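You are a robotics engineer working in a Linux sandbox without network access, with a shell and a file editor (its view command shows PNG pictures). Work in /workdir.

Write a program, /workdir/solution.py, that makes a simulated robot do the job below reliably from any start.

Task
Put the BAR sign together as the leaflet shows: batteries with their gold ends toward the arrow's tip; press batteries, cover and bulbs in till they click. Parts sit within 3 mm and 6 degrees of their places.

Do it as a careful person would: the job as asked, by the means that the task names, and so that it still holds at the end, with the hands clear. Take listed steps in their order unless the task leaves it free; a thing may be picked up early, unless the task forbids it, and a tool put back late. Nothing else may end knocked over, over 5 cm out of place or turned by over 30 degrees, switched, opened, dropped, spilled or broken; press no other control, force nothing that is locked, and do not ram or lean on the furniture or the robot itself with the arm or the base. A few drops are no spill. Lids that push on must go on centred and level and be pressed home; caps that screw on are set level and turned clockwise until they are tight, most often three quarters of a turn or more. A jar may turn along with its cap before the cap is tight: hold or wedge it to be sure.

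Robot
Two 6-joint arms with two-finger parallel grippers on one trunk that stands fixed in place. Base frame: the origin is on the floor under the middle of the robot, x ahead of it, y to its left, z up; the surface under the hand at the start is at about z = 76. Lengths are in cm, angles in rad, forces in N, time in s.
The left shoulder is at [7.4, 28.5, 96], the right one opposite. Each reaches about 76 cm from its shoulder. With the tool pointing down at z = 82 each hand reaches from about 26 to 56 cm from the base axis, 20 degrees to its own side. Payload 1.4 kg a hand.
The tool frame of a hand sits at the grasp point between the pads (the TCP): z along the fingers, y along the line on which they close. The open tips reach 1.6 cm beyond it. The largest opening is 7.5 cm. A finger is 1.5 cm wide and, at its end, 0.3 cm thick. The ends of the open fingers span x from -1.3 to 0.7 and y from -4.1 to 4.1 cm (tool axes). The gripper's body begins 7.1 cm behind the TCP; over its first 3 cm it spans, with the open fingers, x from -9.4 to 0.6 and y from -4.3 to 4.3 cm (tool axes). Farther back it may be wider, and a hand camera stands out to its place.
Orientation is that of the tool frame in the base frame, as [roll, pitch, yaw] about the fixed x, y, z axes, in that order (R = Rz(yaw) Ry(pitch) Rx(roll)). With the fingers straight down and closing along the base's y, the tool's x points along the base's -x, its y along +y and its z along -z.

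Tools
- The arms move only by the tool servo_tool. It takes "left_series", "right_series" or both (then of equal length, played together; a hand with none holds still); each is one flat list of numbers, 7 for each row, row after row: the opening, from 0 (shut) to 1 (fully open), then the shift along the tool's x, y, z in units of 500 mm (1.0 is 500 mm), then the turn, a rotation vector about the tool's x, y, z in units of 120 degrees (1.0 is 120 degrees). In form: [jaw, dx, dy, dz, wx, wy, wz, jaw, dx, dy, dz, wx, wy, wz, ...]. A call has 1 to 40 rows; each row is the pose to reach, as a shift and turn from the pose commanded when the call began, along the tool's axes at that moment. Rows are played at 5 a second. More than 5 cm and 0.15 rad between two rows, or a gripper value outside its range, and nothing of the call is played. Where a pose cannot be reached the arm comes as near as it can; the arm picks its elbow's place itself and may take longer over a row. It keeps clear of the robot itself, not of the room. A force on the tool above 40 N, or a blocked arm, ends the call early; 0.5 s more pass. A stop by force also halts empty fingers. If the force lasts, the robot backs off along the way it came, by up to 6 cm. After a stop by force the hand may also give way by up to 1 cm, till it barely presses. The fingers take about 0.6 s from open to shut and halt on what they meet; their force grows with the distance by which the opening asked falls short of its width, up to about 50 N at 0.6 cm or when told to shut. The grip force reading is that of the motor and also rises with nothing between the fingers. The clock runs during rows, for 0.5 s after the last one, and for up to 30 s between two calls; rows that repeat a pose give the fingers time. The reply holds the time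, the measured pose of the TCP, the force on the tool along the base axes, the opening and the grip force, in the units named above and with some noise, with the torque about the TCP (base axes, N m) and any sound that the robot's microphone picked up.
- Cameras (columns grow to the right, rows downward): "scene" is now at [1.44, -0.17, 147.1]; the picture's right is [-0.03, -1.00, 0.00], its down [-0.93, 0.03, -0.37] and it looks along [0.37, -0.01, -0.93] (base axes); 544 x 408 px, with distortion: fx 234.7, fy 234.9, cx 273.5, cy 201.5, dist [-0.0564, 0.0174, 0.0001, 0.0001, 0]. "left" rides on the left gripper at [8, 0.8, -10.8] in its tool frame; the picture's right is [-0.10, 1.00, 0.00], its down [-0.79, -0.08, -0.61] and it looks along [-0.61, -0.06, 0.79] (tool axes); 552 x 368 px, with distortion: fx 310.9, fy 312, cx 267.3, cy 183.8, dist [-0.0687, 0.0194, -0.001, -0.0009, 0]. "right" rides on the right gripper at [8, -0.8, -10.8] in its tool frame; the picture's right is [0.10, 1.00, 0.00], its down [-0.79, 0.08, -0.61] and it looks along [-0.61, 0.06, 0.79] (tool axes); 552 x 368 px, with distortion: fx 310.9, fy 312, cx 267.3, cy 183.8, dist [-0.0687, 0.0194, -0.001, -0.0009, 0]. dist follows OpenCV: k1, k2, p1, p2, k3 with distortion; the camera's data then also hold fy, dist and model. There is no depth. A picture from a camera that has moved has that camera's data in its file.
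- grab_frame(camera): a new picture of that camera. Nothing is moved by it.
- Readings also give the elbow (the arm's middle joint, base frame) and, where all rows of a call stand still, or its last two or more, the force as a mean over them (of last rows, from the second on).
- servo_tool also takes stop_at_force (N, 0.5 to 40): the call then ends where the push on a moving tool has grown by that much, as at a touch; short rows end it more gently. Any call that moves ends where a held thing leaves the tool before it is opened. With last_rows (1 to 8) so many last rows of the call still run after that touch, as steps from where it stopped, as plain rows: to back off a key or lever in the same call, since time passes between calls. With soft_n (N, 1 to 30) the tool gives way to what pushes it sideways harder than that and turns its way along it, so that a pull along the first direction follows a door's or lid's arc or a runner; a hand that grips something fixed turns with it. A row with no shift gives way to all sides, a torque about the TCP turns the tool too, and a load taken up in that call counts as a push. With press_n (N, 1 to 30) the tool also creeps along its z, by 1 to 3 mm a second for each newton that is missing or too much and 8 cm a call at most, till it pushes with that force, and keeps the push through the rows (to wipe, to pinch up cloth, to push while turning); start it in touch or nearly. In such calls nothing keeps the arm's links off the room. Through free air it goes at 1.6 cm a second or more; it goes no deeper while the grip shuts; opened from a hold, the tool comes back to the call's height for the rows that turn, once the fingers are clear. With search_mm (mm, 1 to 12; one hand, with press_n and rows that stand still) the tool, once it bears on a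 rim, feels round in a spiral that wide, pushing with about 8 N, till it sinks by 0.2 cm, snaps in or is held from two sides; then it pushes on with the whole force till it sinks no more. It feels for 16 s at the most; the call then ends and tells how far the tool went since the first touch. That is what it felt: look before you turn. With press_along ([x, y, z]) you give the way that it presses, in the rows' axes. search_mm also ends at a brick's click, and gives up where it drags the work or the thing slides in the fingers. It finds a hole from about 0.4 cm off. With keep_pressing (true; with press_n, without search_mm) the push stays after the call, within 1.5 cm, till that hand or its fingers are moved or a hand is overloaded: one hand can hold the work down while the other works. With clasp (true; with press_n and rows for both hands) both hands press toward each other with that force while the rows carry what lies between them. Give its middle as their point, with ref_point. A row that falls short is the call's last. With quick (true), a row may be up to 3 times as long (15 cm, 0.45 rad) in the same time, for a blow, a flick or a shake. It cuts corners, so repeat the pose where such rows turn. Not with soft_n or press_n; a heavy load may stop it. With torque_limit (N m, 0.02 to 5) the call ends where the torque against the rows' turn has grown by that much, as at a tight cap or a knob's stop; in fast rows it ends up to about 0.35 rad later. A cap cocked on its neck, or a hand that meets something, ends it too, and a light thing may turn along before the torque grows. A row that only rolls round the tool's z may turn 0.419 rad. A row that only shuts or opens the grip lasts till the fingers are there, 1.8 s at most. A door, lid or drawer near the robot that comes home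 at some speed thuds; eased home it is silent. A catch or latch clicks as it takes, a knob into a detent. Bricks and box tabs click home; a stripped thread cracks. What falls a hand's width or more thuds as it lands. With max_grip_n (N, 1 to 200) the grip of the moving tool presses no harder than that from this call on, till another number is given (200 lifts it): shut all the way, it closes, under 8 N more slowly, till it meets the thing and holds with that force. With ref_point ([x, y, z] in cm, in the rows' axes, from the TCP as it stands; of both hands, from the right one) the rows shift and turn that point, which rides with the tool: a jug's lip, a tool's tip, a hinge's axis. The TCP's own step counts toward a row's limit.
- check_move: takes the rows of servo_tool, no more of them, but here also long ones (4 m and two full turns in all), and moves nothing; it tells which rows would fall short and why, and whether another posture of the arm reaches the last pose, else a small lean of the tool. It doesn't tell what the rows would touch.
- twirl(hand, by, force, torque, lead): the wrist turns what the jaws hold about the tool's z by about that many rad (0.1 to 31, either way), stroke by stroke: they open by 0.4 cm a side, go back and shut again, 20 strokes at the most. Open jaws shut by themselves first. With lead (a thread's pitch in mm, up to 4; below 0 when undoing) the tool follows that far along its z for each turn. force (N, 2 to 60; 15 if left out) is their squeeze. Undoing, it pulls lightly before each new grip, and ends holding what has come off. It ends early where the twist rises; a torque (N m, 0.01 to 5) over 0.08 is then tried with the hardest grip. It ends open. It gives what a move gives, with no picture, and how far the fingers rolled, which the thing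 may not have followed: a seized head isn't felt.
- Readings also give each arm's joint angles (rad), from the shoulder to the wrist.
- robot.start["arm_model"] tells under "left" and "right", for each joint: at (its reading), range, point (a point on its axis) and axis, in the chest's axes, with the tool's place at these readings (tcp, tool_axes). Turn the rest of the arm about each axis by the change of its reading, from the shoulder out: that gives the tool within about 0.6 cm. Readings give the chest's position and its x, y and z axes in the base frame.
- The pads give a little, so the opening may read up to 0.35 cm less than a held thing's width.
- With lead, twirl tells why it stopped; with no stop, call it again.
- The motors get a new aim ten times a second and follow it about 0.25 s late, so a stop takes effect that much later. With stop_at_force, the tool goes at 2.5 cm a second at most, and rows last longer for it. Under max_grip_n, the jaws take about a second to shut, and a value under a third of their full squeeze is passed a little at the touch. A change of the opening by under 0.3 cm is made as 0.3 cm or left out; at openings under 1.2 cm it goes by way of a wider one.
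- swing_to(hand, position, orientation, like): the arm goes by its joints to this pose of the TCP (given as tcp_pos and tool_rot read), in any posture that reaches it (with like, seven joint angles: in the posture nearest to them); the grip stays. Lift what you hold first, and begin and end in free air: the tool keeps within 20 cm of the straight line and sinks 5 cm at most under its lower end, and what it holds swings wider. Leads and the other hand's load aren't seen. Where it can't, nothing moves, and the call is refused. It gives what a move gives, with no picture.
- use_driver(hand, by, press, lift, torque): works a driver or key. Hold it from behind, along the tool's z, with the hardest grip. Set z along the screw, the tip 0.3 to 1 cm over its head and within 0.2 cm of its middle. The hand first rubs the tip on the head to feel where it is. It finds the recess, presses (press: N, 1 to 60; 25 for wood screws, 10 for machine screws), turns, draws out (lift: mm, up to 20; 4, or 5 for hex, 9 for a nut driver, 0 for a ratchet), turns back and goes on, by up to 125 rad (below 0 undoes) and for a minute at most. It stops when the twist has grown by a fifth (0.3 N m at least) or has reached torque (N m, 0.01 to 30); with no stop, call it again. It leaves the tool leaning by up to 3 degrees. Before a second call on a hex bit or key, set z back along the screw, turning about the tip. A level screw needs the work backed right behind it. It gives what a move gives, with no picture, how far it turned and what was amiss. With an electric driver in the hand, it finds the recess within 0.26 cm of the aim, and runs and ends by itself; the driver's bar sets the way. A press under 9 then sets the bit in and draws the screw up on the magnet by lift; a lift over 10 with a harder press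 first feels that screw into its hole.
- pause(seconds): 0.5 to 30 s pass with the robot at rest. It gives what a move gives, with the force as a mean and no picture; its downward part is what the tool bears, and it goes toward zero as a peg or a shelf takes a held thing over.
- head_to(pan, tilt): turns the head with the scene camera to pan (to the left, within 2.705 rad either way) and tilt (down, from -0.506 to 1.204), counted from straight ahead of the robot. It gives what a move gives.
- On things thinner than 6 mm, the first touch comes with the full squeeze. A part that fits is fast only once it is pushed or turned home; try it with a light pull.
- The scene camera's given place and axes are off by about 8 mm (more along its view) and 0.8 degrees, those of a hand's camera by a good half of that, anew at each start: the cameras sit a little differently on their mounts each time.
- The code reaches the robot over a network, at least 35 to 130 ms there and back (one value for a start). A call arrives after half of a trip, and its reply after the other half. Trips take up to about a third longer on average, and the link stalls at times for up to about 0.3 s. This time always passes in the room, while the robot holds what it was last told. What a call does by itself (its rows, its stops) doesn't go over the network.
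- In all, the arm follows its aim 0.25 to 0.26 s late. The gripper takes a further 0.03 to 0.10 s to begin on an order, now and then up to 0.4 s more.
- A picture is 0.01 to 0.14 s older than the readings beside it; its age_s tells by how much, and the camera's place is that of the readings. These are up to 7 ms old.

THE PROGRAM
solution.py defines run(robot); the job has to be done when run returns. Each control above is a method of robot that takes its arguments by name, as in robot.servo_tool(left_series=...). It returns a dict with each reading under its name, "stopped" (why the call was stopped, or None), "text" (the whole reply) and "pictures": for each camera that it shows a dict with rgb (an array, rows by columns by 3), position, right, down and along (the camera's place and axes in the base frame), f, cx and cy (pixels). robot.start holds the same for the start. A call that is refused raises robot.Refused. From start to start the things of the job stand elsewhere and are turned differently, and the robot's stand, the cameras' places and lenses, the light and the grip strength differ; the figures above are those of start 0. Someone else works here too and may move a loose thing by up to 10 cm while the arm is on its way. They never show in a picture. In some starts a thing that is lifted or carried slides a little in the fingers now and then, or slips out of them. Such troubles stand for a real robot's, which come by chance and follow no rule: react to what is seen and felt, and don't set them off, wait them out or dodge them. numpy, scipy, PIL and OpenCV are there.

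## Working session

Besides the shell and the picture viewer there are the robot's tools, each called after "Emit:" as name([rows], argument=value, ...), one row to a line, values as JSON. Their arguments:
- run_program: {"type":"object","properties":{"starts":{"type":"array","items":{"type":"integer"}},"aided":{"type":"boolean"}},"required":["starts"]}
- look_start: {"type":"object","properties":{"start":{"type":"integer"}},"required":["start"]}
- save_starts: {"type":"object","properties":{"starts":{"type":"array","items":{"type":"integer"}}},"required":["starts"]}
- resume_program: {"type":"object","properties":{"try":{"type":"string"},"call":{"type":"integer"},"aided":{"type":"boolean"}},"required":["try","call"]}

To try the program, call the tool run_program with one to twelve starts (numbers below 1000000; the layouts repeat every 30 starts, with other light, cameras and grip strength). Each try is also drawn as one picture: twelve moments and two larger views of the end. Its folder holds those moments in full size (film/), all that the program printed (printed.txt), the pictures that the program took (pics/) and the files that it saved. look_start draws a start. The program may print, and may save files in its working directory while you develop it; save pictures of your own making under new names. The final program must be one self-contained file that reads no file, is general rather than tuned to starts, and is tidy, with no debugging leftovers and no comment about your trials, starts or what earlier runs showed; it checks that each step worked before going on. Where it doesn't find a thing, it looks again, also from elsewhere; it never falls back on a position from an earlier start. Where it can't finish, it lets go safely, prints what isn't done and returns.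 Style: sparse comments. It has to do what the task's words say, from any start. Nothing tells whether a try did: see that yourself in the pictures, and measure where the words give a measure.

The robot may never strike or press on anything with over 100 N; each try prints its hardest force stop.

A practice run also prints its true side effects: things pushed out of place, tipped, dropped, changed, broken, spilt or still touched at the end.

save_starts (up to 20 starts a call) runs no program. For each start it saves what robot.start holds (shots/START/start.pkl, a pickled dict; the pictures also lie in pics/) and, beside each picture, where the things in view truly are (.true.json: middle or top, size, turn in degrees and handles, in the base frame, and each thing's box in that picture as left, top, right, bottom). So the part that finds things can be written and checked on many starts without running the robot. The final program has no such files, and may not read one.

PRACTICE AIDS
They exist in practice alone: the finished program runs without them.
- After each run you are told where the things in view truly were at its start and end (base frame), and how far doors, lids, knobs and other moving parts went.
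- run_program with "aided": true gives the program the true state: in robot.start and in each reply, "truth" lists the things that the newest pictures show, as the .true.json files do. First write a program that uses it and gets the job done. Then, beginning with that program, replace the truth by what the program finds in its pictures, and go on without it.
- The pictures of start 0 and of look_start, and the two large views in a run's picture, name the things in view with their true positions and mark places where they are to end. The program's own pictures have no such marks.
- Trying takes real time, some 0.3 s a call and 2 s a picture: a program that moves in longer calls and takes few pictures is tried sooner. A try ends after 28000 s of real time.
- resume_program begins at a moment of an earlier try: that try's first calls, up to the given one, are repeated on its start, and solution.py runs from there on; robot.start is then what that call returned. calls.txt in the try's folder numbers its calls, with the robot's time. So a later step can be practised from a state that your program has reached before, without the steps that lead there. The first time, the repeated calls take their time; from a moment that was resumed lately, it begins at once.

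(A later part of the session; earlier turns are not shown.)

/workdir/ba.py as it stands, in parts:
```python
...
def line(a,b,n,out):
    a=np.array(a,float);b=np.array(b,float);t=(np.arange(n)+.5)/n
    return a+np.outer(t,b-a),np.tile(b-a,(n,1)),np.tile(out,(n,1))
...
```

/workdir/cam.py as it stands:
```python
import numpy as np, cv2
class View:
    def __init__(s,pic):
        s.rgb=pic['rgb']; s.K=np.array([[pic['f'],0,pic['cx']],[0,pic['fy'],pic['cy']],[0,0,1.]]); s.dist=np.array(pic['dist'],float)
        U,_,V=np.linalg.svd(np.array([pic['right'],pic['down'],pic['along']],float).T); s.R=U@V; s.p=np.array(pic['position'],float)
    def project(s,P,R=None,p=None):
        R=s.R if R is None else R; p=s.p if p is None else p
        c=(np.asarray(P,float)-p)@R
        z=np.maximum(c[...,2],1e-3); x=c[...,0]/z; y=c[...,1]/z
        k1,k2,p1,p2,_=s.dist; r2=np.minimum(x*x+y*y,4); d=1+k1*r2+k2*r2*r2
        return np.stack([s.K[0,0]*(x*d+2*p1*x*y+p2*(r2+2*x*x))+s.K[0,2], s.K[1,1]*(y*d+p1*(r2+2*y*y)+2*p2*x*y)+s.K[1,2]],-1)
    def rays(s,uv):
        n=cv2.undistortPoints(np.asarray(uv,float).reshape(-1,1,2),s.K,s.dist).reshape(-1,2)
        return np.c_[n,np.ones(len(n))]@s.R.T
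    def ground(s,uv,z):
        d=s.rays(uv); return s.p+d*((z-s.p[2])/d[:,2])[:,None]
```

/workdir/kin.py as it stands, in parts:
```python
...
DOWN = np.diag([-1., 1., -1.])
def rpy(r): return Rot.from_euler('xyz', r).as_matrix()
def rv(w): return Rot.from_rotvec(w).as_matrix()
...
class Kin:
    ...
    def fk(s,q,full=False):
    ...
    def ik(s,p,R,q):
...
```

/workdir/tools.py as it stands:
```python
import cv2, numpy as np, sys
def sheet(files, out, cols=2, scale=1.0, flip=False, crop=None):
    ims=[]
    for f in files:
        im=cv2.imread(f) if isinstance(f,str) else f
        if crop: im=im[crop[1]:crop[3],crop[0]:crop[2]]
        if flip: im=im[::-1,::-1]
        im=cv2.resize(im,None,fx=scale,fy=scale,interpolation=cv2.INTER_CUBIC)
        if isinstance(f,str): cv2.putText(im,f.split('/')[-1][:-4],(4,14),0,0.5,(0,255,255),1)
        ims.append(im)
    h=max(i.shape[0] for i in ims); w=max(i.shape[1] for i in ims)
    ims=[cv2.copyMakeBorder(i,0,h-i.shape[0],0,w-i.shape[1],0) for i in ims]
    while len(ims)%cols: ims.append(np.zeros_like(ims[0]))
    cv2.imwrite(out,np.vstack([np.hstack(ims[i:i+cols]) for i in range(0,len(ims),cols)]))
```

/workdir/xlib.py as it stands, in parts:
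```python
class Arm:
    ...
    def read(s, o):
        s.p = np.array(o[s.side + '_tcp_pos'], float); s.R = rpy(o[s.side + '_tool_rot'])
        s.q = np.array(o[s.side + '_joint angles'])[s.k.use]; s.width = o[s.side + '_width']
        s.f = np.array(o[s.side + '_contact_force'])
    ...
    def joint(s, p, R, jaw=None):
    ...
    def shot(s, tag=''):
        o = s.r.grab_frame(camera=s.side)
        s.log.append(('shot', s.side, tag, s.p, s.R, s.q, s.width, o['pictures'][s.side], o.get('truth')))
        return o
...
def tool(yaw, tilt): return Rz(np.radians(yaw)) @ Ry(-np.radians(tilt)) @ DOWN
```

View /workdir/v/a.png

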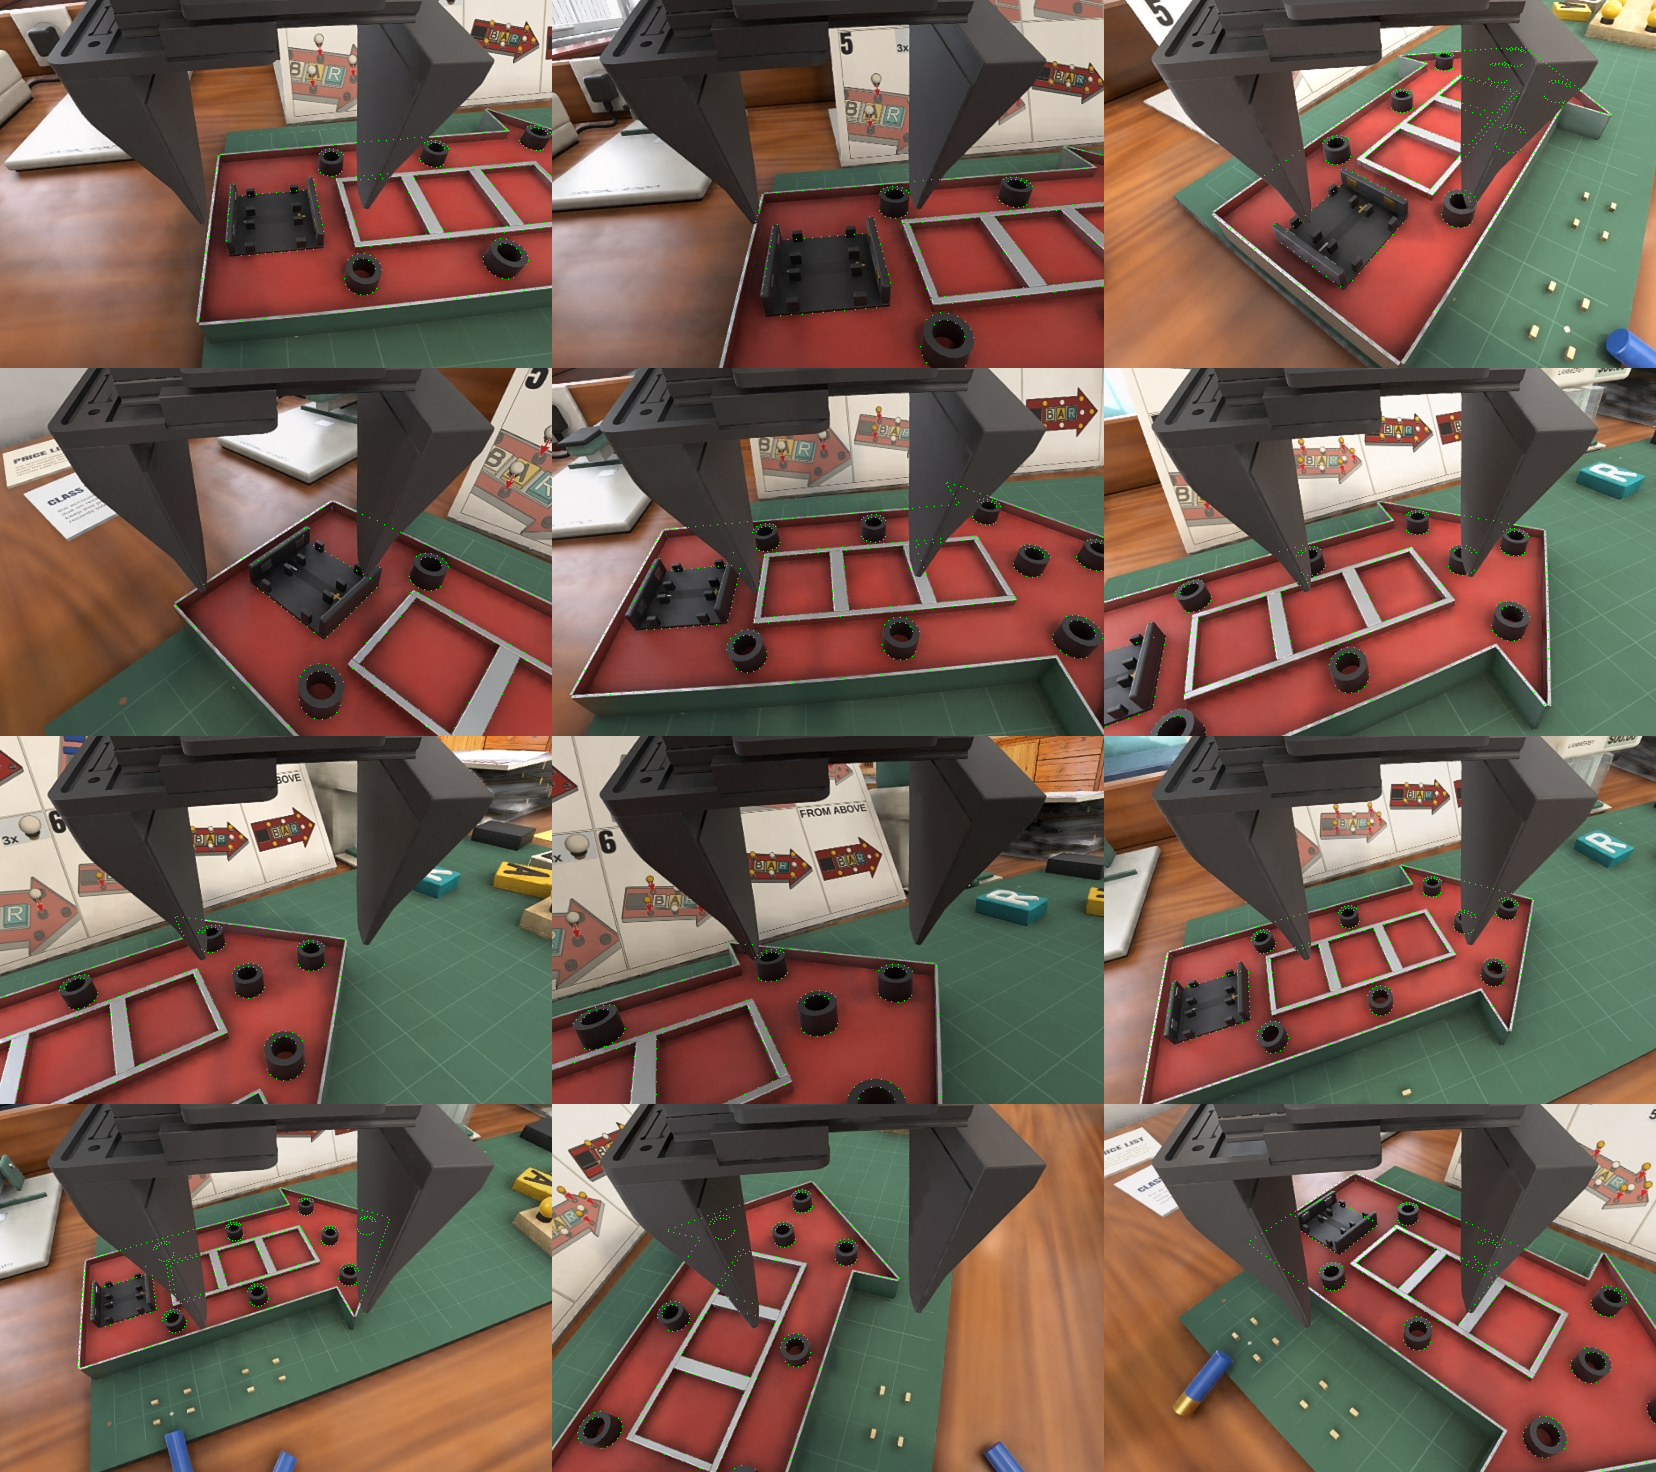

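```bash
cd /workdir; cat > cal.py <<'EOF'
from ba import *
x,names,poses=pickle.load(open('ba.pkl','rb'))
st=pickle.load(open('shots/0/start.pkl','rb')); k=Kin(st,'left')
data=[]
for v,d,e in zip(views,poses,shots):
    q,_=k.ik(e[3],e[4],e[5])
    Rt=rv(d[:3])@v.R; pt=O+(v.p+d[3:]-O-[0,0,1.9])*1.003+[0,0.046,1.9]
    data.append((q,e[3],e[4],v.p,v.R,pt,Rt))
    print((q-e[5]).round(4), e[4].T@(v.p-e[3]), np.degrees(Rot.from_matrix(e[4].T@v.R).as_rotvec()))
def tau(q):
    p,R,P,A=k.fk(q,True); com=[(P[1]+P[2])/2,(P[2]+P[3])/2,P[4],p-12*R[:,2]-4*R[:,0]]; m=[1.5,1.2,.4,.9]; first=[1,2,3,5]
    return np.array([sum(A[i]@np.cross(c-P[i],[0,0,-9.8*mm])/100 for c,mm,f in zip(com,m,first) if f>=i) for i in range(6)])
def f(z,useg):
    out=[]
    for q,p0,R0,cp,cR,pt,Rt in data:
        p,R=k.fk(q+z[:6]+useg*z[12:18]*tau(q))
        pc=p+R@(R0.T@(cp-p0)+z[9:12]); Rc=R@rv(z[6:9])@R0.T@cR
        out+=list((pc-pt)*10)+list(np.degrees(Rot.from_matrix(Rc@Rt.T).as_rotvec())*5)
    return np.r_[out,z[:6]/.03*.5,z[6:9]/.007*.5,z[9:12]/.4*.5,z[12:18]/.01*.5]
for g in (0,1):
    r=least_squares(f,np.zeros(18),args=(g,)); print(np.degrees(r.x[:9]),r.x[9:12],np.degrees(r.x[12:])); print((r.fun[:72].reshape(-1,6)/[1,1,1,5,5,5]).round(2))
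EOF
python3 cal.py
```

```text
[ 0.    -0.001  0.     0.001 -0.001 -0.002] [  8.097   0.716 -10.8  ] [-28.258 -31.342  91.714]
[-0.001 -0.001  0.001 -0.001 -0.001  0.   ] [  8.046   0.722 -10.803] [-28.402 -31.33   91.84 ]
[-0.     0.001 -0.002  0.003 -0.001 -0.   ] [  8.022   0.713 -10.706] [-28.338 -31.341  91.733]
[-0.    -0.001  0.001 -0.002  0.001  0.   ] [  8.048   0.807 -10.807] [-28.453 -31.331  91.829]
[-0.     0.001 -0.004  0.003 -0.    -0.001] [  8.049   0.706 -10.791] [-28.39  -31.408  91.784]
[-0.001  0.001 -0.002  0.002 -0.001  0.001] [  8.037   0.719 -10.803] [-28.414 -31.403  91.789]
[ 0.     0.002 -0.003  0.002  0.001  0.001] [  8.037   0.72  -10.809] [-28.32  -31.486  91.82 ]
[ 0.     0.    -0.002 -0.    -0.    -0.   ] [  8.026   0.709 -10.781] [-28.4   -31.36   91.796]
[ 0.001  0.002 -0.002  0.001  0.001 -0.   ] [  8.06    0.728 -10.791] [-28.394 -31.4    91.741]
[ 0.    -0.     0.    -0.002  0.     0.   ] [  8.011   0.711 -10.776] [-28.328 -31.39   91.836]
[-0.001 -0.001  0.003 -0.002  0.    -0.   ] [  7.957   0.76  -10.785] [-28.387 -31.408  91.784]
[-0.001  0.001 -0.001 -0.    -0.    -0.001] [  8.09    0.814 -10.793] [-28.457 -31.346  91.813]
[ 0.776  1.207 -1.737  1.307  2.101  1.847 -0.188  0.29  -0.063] [ 0.335  0.024 -0.491] [0. 0. 0. 0. 0. 0.]
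[[-0.33  1.62 -0.24  0.05 -0.06  0.18]
 [ 0.52  1.87  0.26  0.19 -0.13  0.1 ]
 [ 0.39  0.33 -0.07  0.17 -0.04 -0.18]
 [ 0.22  1.52 -0.22  0.13 -0.04  0.15]
 [-0.52 -0.98  0.23 -0.04 -0.08 -0.19]
 [-0.65 -0.82 -0.31 -0.09 -0.03 -0.18]
 [-1.   -1.16 -0.36 -0.12  0.01 -0.05]
 [ 0.27  0.32 -0.24 -0.15 -0.07  0.09]
 [-0.43  0.56  0.17 -0.07  0.    0.13]
 [-0.42 -1.68  0.94 -0.01  0.26 -0.11]
 [-0.35 -0.87 -0.45  0.07  0.11 -0.18]
 [-0.21 -0.03  0.14 -0.06  0.15  0.24]]
[ 0.78   1.198 -1.255  1.351  2.094  1.849 -0.194  0.25  -0.068] [ 0.355  0.026 -0.408] [-0.     0.003 -0.14   0.514  0.095 -0.   ]
[[-0.29  1.63 -0.24  0.05 -0.07  0.18]
 [ 0.51  1.88  0.47  0.19 -0.03  0.1 ]
 [ 0.52  0.36 -0.17  0.14 -0.06 -0.18]
 [ 0.33  1.47 -0.33  0.15 -0.06  0.15]
 [-0.5  -0.99  0.25 -0.03 -0.08 -0.19]
 [-0.67 -0.81 -0.18 -0.08 -0.   -0.18]
 [-1.1  -1.1  -0.1  -0.08  0.08 -0.05]
 [ 0.16  0.39  0.12 -0.07  0.07  0.09]
 [-0.52  0.59  0.12 -0.08 -0.03  0.13]
 [-0.43 -1.69  0.69 -0.05  0.16 -0.11]
 [-0.23 -0.77 -0.7   0.    0.04 -0.18]
 [-0.15 -0.23 -0.08 -0.05  0.07  0.24]]
```

```bash
cd /workdir
cat > x.py <<'EOF'
def run(robot):
    log = []
    L, R = Arm(robot, 'left', log), Arm(robot, 'right', log)
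    L.joint([70,8,92], tool(-10,50))
    for j in (1,.8,.6,.4,.2,0):
        L.line(L.cp, jaw=j, hold=3); L.shot('fing')
    L.joint([35,0,90], tool(-50,20), jaw=1)
    R.joint([30,-20,84], tool(70,45)); R.shot('side')
    L.joint([35,0,90], tool(0,0)); R.shot('side')
    L.line(L.cp, jaw=0, hold=3); R.shot('side')
    L.joint([35,0,90], tool(45,0)); R.shot('side')
    L.joint([35,0,90], tool(-90,0)); R.shot('side')
    L.line(L.cp, jaw=1, hold=3); R.shot('side')
    L.joint([35,0,90], tool(-135,0)); R.shot('side')
    L.joint([35,0,88], tool(-45,0)); R.shot('side')
    robot.head_to(pan=0.0, tilt=1.0); log.append(('scene', robot.grab_frame(camera='scene')['pictures']['scene']))
    L.joint([25,45,98], DOWN)
    R.joint([40,-30,96], DOWN)
    for p, yaw, tilt in [([50,0,90],35,20), ([50,-5,86],60,15), ([45,5,88],20,25), ([42,-5,92],75,0), ([52,-2,85],0,25), ([45,-25,92],60,0), ([45,-30,92],-40,0), ([45,-30,88],0,0), ([38,-5,88],20,0), ([38,-5,88],110,0)]:
        if R.joint(p, tool(yaw, tilt)): R.shot('cal')
    R.joint([55,5,96], tool(30,50))
    for j in (1,.8,.6,.4,.2,0):
        R.line(R.cp, jaw=j, hold=3); R.shot('fing')
    pickle.dump(log, open('log.pkl', 'wb'))
EOF
cat kin.py xlib.py x.py > solution.py
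```

```text
(no output)
```

Emit:
run_program(starts=[0], aided=true)

```text
start 0: the program ran to its end; ended at 89 s after 66 calls; force stops 0; side effects: none; picture: runs/005_start0/film.png
truly, at the start (base frame, cm): cream letter tile middle [55.3, -35.4, 78.2], turned -96.0 degrees; yellow letter tile middle [55.9, -28.0, 78.2], turned 111.0 degrees; teal letter tile middle [62.1, -19.5, 78.2], turned -81.0 degrees; yellow globe bulb middle [43.9, -21.5, 79.9], turned -90.0 degrees; yellow globe bulb middle [49.7, -21.5, 79.9], turned -90.0 degrees; white globe bulb middle [43.9, -33.5, 79.9], turned -90.0 degrees; white globe bulb middle [49.7, -33.5, 79.9], turned -90.0 degrees; yellow globe bulb middle [49.7, -27.5, 79.9], turned -90.0 degrees; yellow globe bulb middle [49.7, -39.5, 79.9], turned -90.0 degrees; white globe bulb middle [43.9, -39.5, 79.9], turned -90.0 degrees; yellow globe bulb middle [43.9, -27.5, 79.9], turned -90.0 degrees; battery middle [34.9, 18.8, 76.7], turned 135.0 degrees; battery middle [38.9, 25.5, 77.4], turned -179.0 degrees; battery cover middle [66.0, -41.2, 78.2], turned 9.0 degrees; blunt pencil middle [42.5, -65.1, 76.4], turned -91.0 degrees; blunt pencil middle [44.7, -65.1, 76.4], turned -90.0 degrees
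truly, at the end (base frame, cm): cream letter tile middle [55.3, -35.4, 78.2], turned -96.0 degrees; yellow letter tile middle [55.9, -28.0, 78.2], turned 111.0 degrees; teal letter tile middle [62.1, -19.5, 78.2], turned -81.0 degrees; yellow globe bulb middle [43.9, -21.5, 79.9], turned -90.0 degrees; yellow globe bulb middle [49.7, -21.5, 79.9], turned -90.0 degrees; white globe bulb middle [43.9, -33.5, 79.9], turned -90.0 degrees; white globe bulb middle [49.7, -33.5, 79.9], turned -90.0 degrees; yellow globe bulb middle [49.7, -27.5, 79.9], turned -90.0 degrees; yellow globe bulb middle [49.7, -39.5, 79.9], turned -90.0 degrees; yellow globe bulb middle [43.9, -27.5, 79.9], turned -90.0 degrees; battery middle [34.9, 18.8, 76.7], turned 135.0 degrees; battery middle [38.9, 25.5, 77.4], turned -179.0 degrees; battery cover middle [66.0, -41.2, 78.2], turned 9.0 degrees; arrow sign middle [56.0, 14.9, 78.8], turned -90.0 degrees; green project board middle [55.5, -5.5, 77.5], turned -90.0 degrees; leaflet middle [82.6, 5.8, 89.3], turned -88.0 degrees
truly, parts that move: top right desk drawer slides from 0 (shut) to 297 (open) mm: 0 at the start, 0 to 0 on the way, 0 at the end; coin tube rack slides from 0 (shut) to 40 (open) mm: -0 at the start, -0 to -0 on the way, -0 at the end
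  0. 90.] err [0.09 0.07 0.14] [-0.    0.02  0.41] F [-2.7  2.6 -1.5] w 7.5 ['stopped=None', 't=30.1']
left [35.  0. 90.] err [ 0.07  0.16 -0.23] [0.35 0.35 0.49] F [ 6.2 -6.4  1. ] w 7.5 ['stopped=None', 't=32.5']
left [35.  0. 88.] err [-0.09 -0.04  0.15] [-0.15 -0.02 -0.41] F [-2.1  2.5 -1.3] w 7.5 ['stopped=None', 't=36.2']
left [25. 45. 98.] err [0.17 0.   0.  ] [0.32 0.   0.32] F [1.7 1.1 0.7] w 7.5 ['stopped=None', 't=42.4']
right [ 40. -30.  96.] err [-0.03  0.08  0.03] [0.09 0.   0.09] F [-3.4 -0.1 -2.4] w 7.5 ['stopped=None', 't=45.9']
right [50. -0. 90.] err [ 0.1  -0.06  0.31] [ 0.32 -0.12 -0.23] F [1.  1.5 1.5] w 7.5 ['stopped=None', 't=49.0']
right [50. -5. 86.] err [-0.02  0.06 -0.36] [-0.64  0.14 -0.14] F [4.9 3.3 0. ] w 7.5 ['stopped=None', 't=50.8']
right [45.  5. 88.] err [ 0.01 -0.2  -0.45] [-0.46  0.71  0.17] F [-1.6 -2.1 -0.3] w 7.5 ['stopped=None', 't=53.1']
right [42. -5. 92.] err [ 0.02 -0.02 -0.01] [-0.13 -0.06  0.09] F [-4.  -2.6 -1.7] w 7.5 ['stopped=None', 't=56.1']
right [52. -2. 85.] err [-0.03  0.1   0.36] [0.08 0.02 0.36] F [-2.7 -1.9  0.5] w 7.5 ['stopped=None', 't=59.5']
right [ 45. -25.  92.] err [ 0.19  0.02 -0.21] [-0.26 -0.22 -0.21] F [-2.  -0.6 -0.5] w 7.5 ['stopped=None', 't=62.7']
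right [ 45. -30.  92.] err [0.04 0.09 0.08] [-0.09 -0.15  0.32] F [3.  0.7 1.5] w 7.5 ['stopped=None', 't=66.6']
right [ 45. -30.  88.] err [ 0.09 -0.12  0.31] [-0.09 -0.29 -0.38] F [ 0.5 -1.2  0.9] w 7.5 ['stopped=None', 't=68.8']
right [38. -5. 88.] err [ 0.01 -0.21  0.03] [ 0.12 -0.08  0.09] F [-1.9 -1.7 -1.3] w 7.5 ['stopped=None', 't=71.4']
right [38. -5. 88.] err [ 0.11 -0.1  -0.16] [-0.18  0.15 -0.3 ] F [4.4 4.  1. ] w 7.5 ['stopped=None', 't=75.2']
right [55.  5. 96.] err [-0.17  0.02  0.12] [-0.22  0.11  0.7 ] F [5.1 6.1 1.8] w 7.5 ['stopped=None', 't=78.9']
right [55.  5. 96.] err [-0.01  0.06  0.16] [-0.02 -0.23  0.64] F [-0.3  0.4  0.8] w 7.5 ['stopped=None', 't=80.4']
right [55.  5. 96.] err [-0.02  0.06  0.16] [-0.08 -0.27  0.44] F [0.9 0.6 0.9] w 5.99 ['stopped=None', 't=82.2']
right [55.  5. 96.] err [-0.02  0.05  0.16] [-0.08 -0.27  0.33] F [1.  0.9 1.4] w 4.51 ['stopped=None', 't=84.0']
right [55.  5. 96.] err [-0.01  0.03  0.15] [-0.08 -0.27  0.27] F [0.6 0.8 0. ] w 3.0 ['stopped=None', 't=85.7']
right [55.  5. 96.] err [0.   0.01 0.14] [-0.08 -0.2   0.2 ] F [ 1.9 -0.2  1. ] w 1.51 ['stopped=None', 't=87.5']
right [55.  5. 96.] err [0.   0.01 0.14] [-0.08 -0.2   0.2 ] F [ 0.7 -0.1  0.3] w 0.0 ['stopped=None', 't=89.2']
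```

```bash
cd /workdir; python3 -c "
from tools import *
import pickle
log=pickle.load(open('runs/005_start0/log.pkl','rb'))
g=lambda t,s:[e[7]['rgb'][...,::-1] for e in log if e[0]=='shot' and e[2]==t and e[1]==s]
sheet(g('fing','left')[::2]+[g('fing','left')[5]]+g('fing','right')[2::3],'v/a.png',3,1,flip=True)
sheet(g('side','right'),'v/b.png',3,1,flip=True)
"
```

```text
(no output)
```

View /workdir/v/a.png

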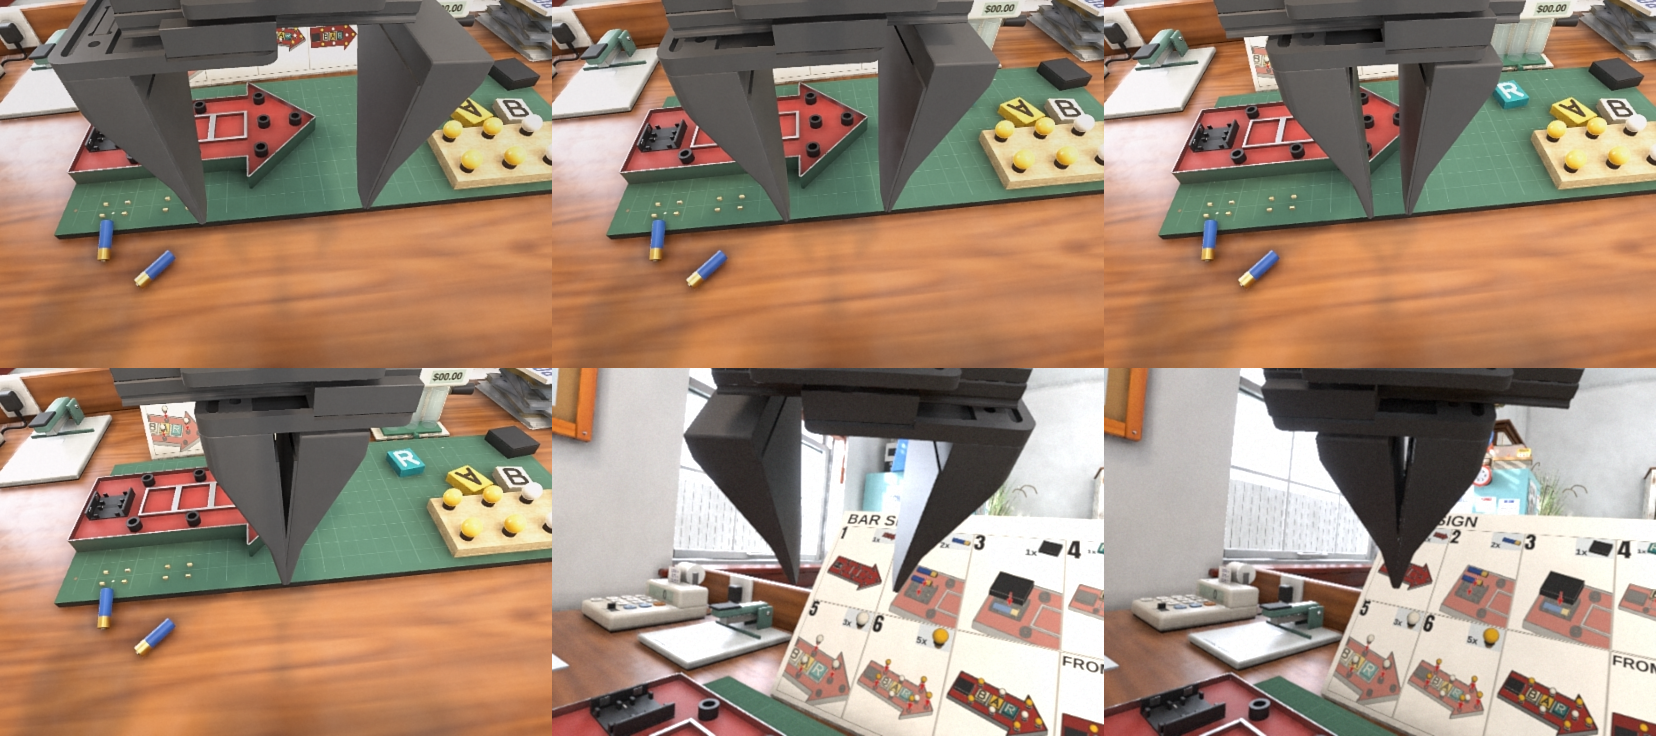

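View /workdir/v/b.png

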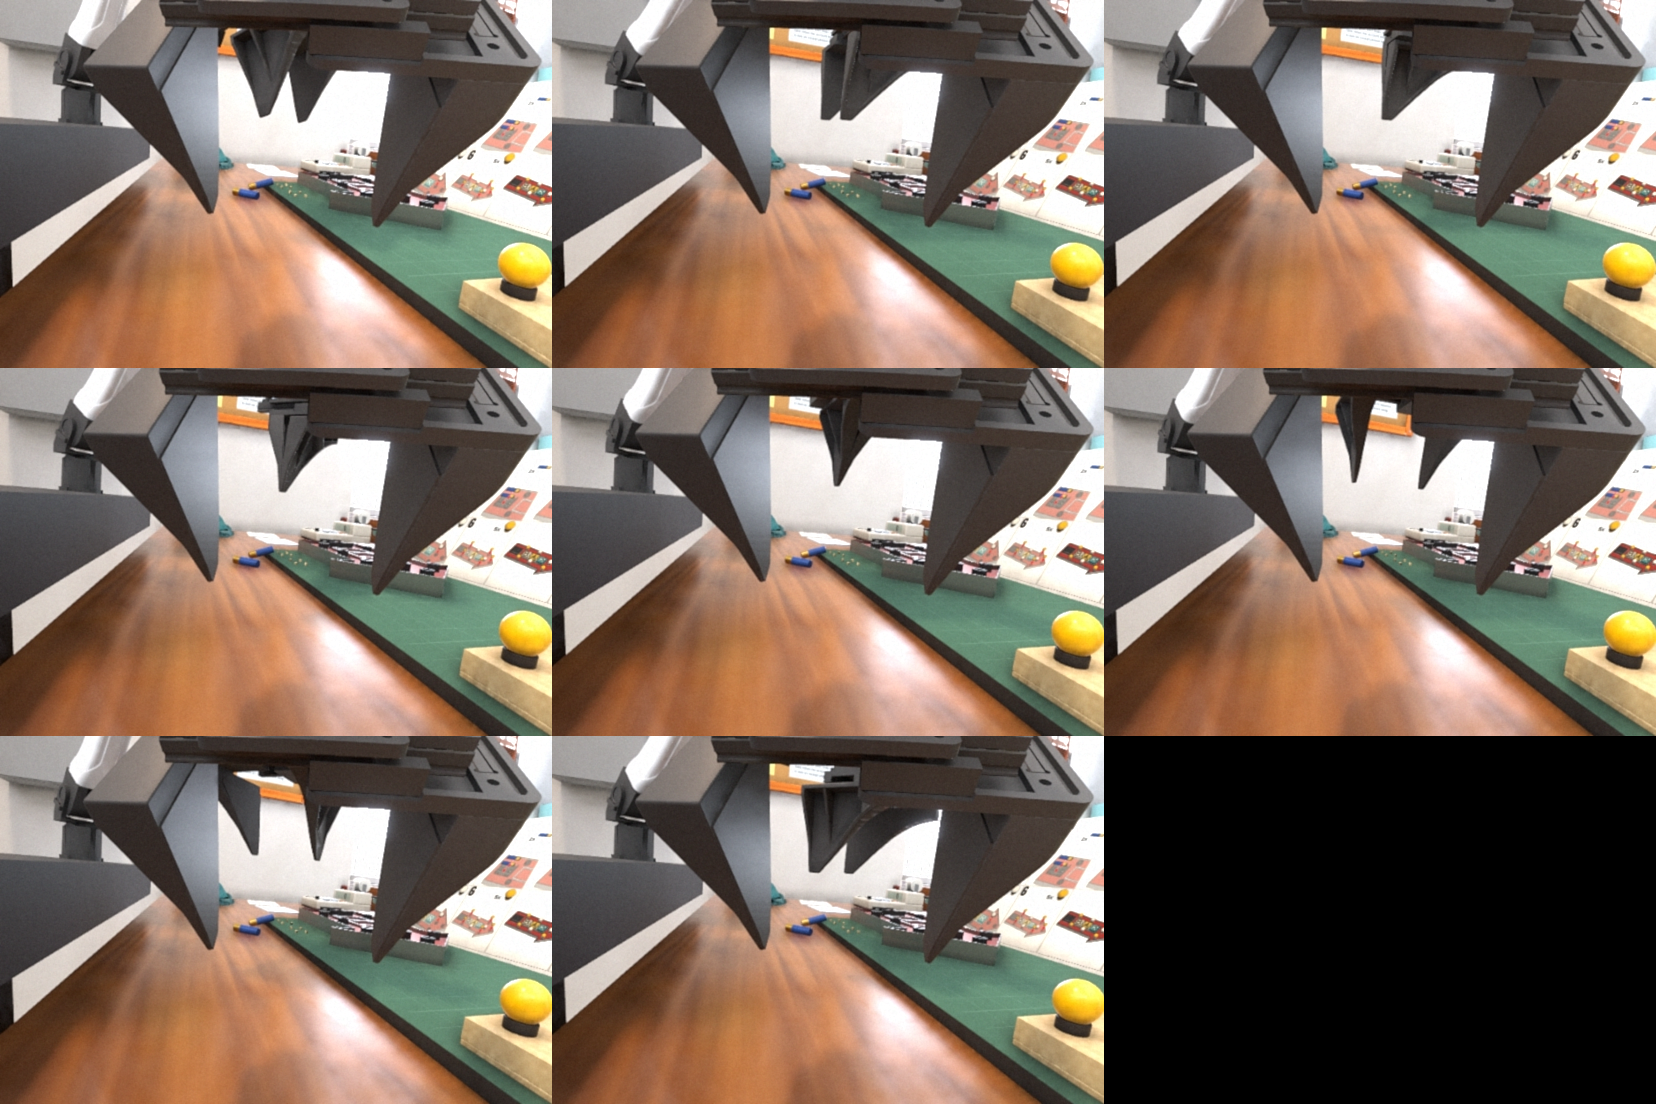

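```bash
cd /workdir; python3 -c "
from tools import *
import pickle
log=pickle.load(open('runs/005_start0/log.pkl','rb'))
g=lambda t,s:[e[7]['rgb'][::-1,::-1,::-1] for e in log if e[0]=='shot' and e[2]==t and e[1]==s]
G=lambda im:(255*(im/255.)**.6).astype('uint8')
s=g('side','right')
sc=[e[1]['rgb'][...,::-1] for e in log if e[0]=='scene'][0]
s0=cv2.imread('shots/0/pics/000_scene.png'); s5=cv2.imread('shots/5/pics/000_scene.png')
sheet([G(s[2][20:150,250:380]),G(s[5][20:150,215:345]),G(s[7][20:150,235:365]),G(sc[70:200,200:330]),G(s0[80:210,200:330]),G(s5[125:255,340:470])],'v/a.png',3,4)
"
```

```text
(no output)
```

View /workdir/v/a.png

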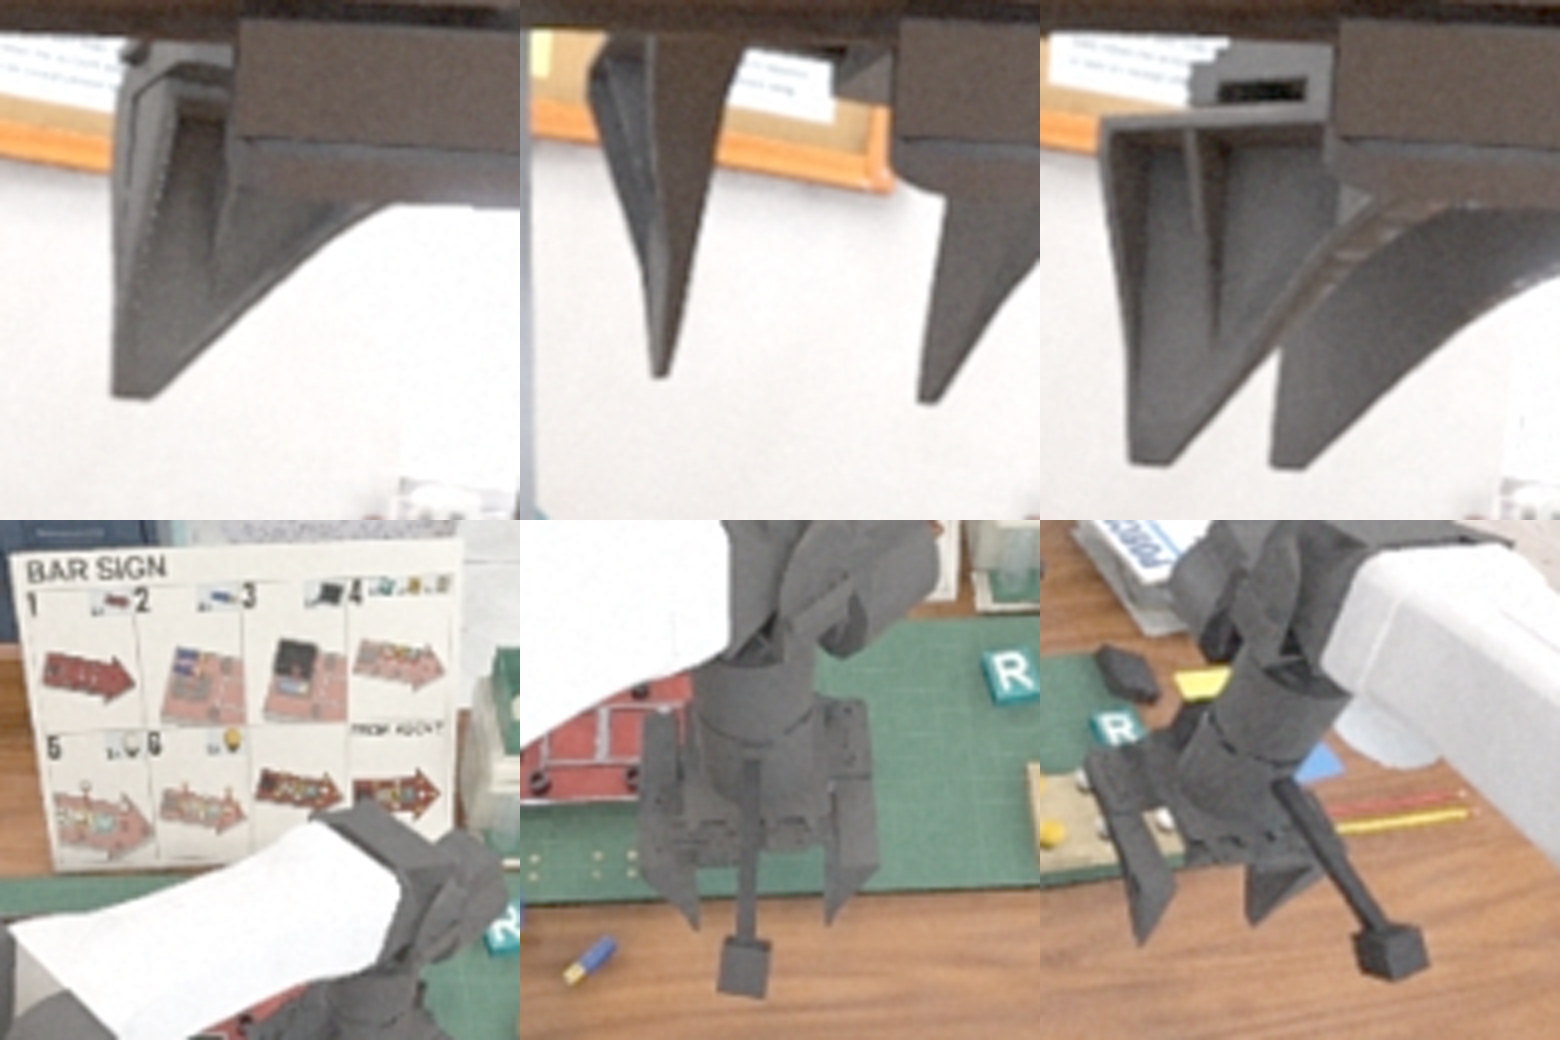

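```bash
cd /workdir; cat > fba.py <<'EOF'
import numpy as np, cv2, pickle
from scipy.optimize import least_squares
from kin import *
from cam import *
from tools import sheet
np.set_printoptions(precision=3,suppress=True,linewidth=160)
obs=[]; mounts={}
def add(key,side,p,R,w,pic):
    v=View(pic); obs.append((key,1 if side=='left' else -1,w,v))
    mounts.setdefault(key,(R.T@v.R,R.T@(v.p-p)))
for s in range(20):
    st=pickle.load(open(f'shots/{s}/start.pkl','rb'))
    for side in ('left','right'): add((s,side),side,np.array(st[side+'_tcp_pos']),rpy(st[side+'_tool_rot']),7.5,st['pictures'][side])
for e in pickle.load(open('runs/005_start0/log.pkl','rb')):
    if e[0]=='shot' and e[2]=='fing' and e[6]>2.9: add((0,e[1]),e[1],e[3],e[4],e[6],e[7])
keys=list(mounts)
for side in ('left','right'):
    a=np.array([np.r_[np.degrees(Rot.from_matrix(mounts[k][0]).as_rotvec()),mounts[k][1]] for k in keys if k[1]==side]); print(a.mean(0),a.std(0))
Z=np.array([1.5,.5,-.5,-1.5,-2.5,-3.5,-4.5])
ZI=np.array([1.5,.5,-.5,-1.5,-2.5,-3.5])
x0=np.r_[np.full(7,.6),.3+(1.5-Z)*.33,np.full(7,.6),.3+(1.5-Z)*.33,-.25-(1.5-ZI)*.7,-.25-(1.5-ZI)*.7,1.6,1.6]
zs=np.linspace(1.4,-4.4,26); zi=np.linspace(1.4,-3.4,22)
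def model(x,m,w):
    P=[];T=[];O=[]
    for f,s in enumerate((m,-m)):
        X=x[14*f:14*f+7]; t=x[14*f+7:14*f+14]; XI=x[28+6*f:34+6*f]
        c=lambda z:np.c_[np.interp(-z,-Z,X),s*(w/2+np.interp(-z,-Z,t)),z]
        P.append(c(zs));T.append(c(zs-.01)-c(zs));O.append(np.tile([0,s,0],(len(zs),1)))
        c=lambda z:np.c_[np.interp(-z,-ZI,XI),s*w/2+0*z,z]
        P.append(c(zi));T.append(c(zi-.01)-c(zi));O.append(np.tile([0,-s,0],(len(zi),1)))
        P.append([[.6,s*(w/2+.15),x[40+f]]]*3);T.append([[0,.01,0]]*3);O.append([[0,0,1]]*3)
    return np.vstack(P),np.vstack(T),np.vstack(O)
def pose(k,d): return rv(d[:3])@mounts[k][0],mounts[k][1]+d[3:]
def measure(o,d,x,rng):
    k,m,w,v=o; R,p=pose(k,d); P,T,Ov=model(x,m,w)
    uv=v.project(P,R,p); t=v.project(P+.1*T,R,p)-uv; n=np.c_[-t[:,1],t[:,0]]; n/=np.linalg.norm(n,axis=1)[:,None]
    n*=np.sign(((v.project(P+1e-3*Ov,R,p)-uv)*n).sum(1))[:,None]
    s=np.arange(-rng-.5,rng+.51,.5); Q=uv[:,None]+s[None,:,None]*n[:,None]
    pr=cv2.remap(cv2.GaussianBlur(v.rgb.astype('float32'),(0,0),.7),Q[...,0].astype('float32'),Q[...,1].astype('float32'),cv2.INTER_CUBIC)
    g=pr[:,2:]-pr[:,:-2]; r=np.linalg.norm(g,axis=2)*(g.max(2)>0); s=s[1:-1]
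    i=np.clip((r*np.exp(-(s/rng)**2*.7)).argmax(1),1,len(s)-2); a,b,c=[r[np.arange(len(i)),i+k] for k in (-1,0,1)]
    off=s[i]+.25*np.clip((a-c)/np.minimum(a-2*b+c,-1e-6),-2,2)
    return b>8,uv+off[:,None]*n,n
def res(o,d,x,ms):
    ok,q,n=ms; return ((o[3].project(model(x,o[1],o[2])[0],*pose(o[0],d))-q)*n).sum(1)*ok
x=x0.copy(); D=np.zeros((len(keys),6)); nx=len(x)
for rng in [25,20,15,12,8,6,4,3,2,2]:
    ms=[measure(o,D[keys.index(o[0])],x,rng) for o in obs]
    for it in range(3):
        H=np.zeros((nx+D.size,)*2); gq=np.zeros(len(H)); allr=[]
        for o,m in zip(obs,ms):
            i=keys.index(o[0]); z=np.r_[x,D[i]]; f=lambda z:res(o,z[nx:],z[:nx],m); r=f(z); allr.append(np.median(np.abs(r[m[0]])))
            J=np.array([(f(z+1e-4*e)-r)/1e-4 for e in np.eye(len(z))]).T; w=1/(1+(r/(rng/5))**2)/rng**2*4
            idx=np.r_[np.arange(nx),nx+6*i+np.arange(6)]; H[np.ix_(idx,idx)]+=J.T@(J*w[:,None]); gq[idx]+=J.T@(w*r)
        pw=np.r_[np.full(nx,4.),np.tile([1/.007**2]*3+[1/.35**2]*3,len(keys))]; pw[[40,41]]=1e4
        H+=np.diag(pw); gq+=pw*np.r_[x-x0,D.ravel()]
        st=-np.linalg.solve(H,gq); x+=st[:nx]; D+=st[nx:].reshape(-1,6)
print(np.round(allr,2)); print(x[:28].reshape(4,7)); print(x[28:40].reshape(2,6),x[40:])
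print(np.degrees(D[:2,:3]),D[:2,3:]); print(np.degrees(D[:,:3]).mean(0),np.degrees(D[:,:3]).std(0),D[:,3:].mean(0),D[:,3:].std(0))
ims=[]
for o in [obs[i] for i in (0,1,4,11,43,47)]:
    v=o[3]; im=cv2.resize(v.rgb[...,::-1].copy(),None,fx=2,fy=2,interpolation=cv2.INTER_CUBIC)
    for q in v.project(model(x,o[1],o[2])[0],*pose(o[0],D[keys.index(o[0])])): cv2.circle(im,tuple(np.round(q*2+.5).astype(int).tolist()),1,(0,255,0),-1)
    ims.append(im[250:])
sheet(ims,'v/a.png',2,.7,flip=True)
EOF
time python3 fba.py
```

```text
[-28.448 -31.34   91.756   7.97    0.79  -10.783] [0.07  0.06  0.048 0.055 0.077 0.016]
[-30.571 -27.706  81.08    7.987  -0.778 -10.864] [0.072 0.054 0.064 0.023 0.018 0.018]
[0.14 0.15 0.07 0.1  0.13 0.2  0.11 0.12 0.14 0.15 0.16 0.1  0.11 0.12 0.11 0.08 0.11 0.15 0.12 0.1  0.15 0.11 0.1  0.22 0.08 0.12 0.15 0.13 0.13 0.11 0.11
 0.12 0.13 0.16 0.14 0.15 0.13 0.09 0.16 0.14 0.13 0.14 0.24 0.33 0.16 0.22 0.27 0.28]
[[0.694 0.72  0.643 0.831 0.702 0.745 0.712]
 [0.248 0.421 0.647 0.707 1.266 1.639 2.084]
 [0.71  0.748 0.665 0.82  0.714 0.74  0.726]
 [0.224 0.382 0.626 0.689 1.25  1.631 2.068]]
[[-0.38  -1.335 -2.049 -2.591 -3.185 -3.758]
 [-0.427 -1.36  -2.098 -2.75  -3.431 -4.107]] [1.599 1.599]
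[[-0.215  0.092  0.346]
 [ 0.037  0.182  0.321]] [[ 0.317  0.116 -0.322]
 [ 0.153  0.502 -0.147]]
[-0.033  0.034  0.011] [0.208 0.212 0.184] [ 0.132 -0.039 -0.004] [0.307 0.253 0.41 ]
real	0m19.738s
user	0m19.474s
sys	0m0.222s
```

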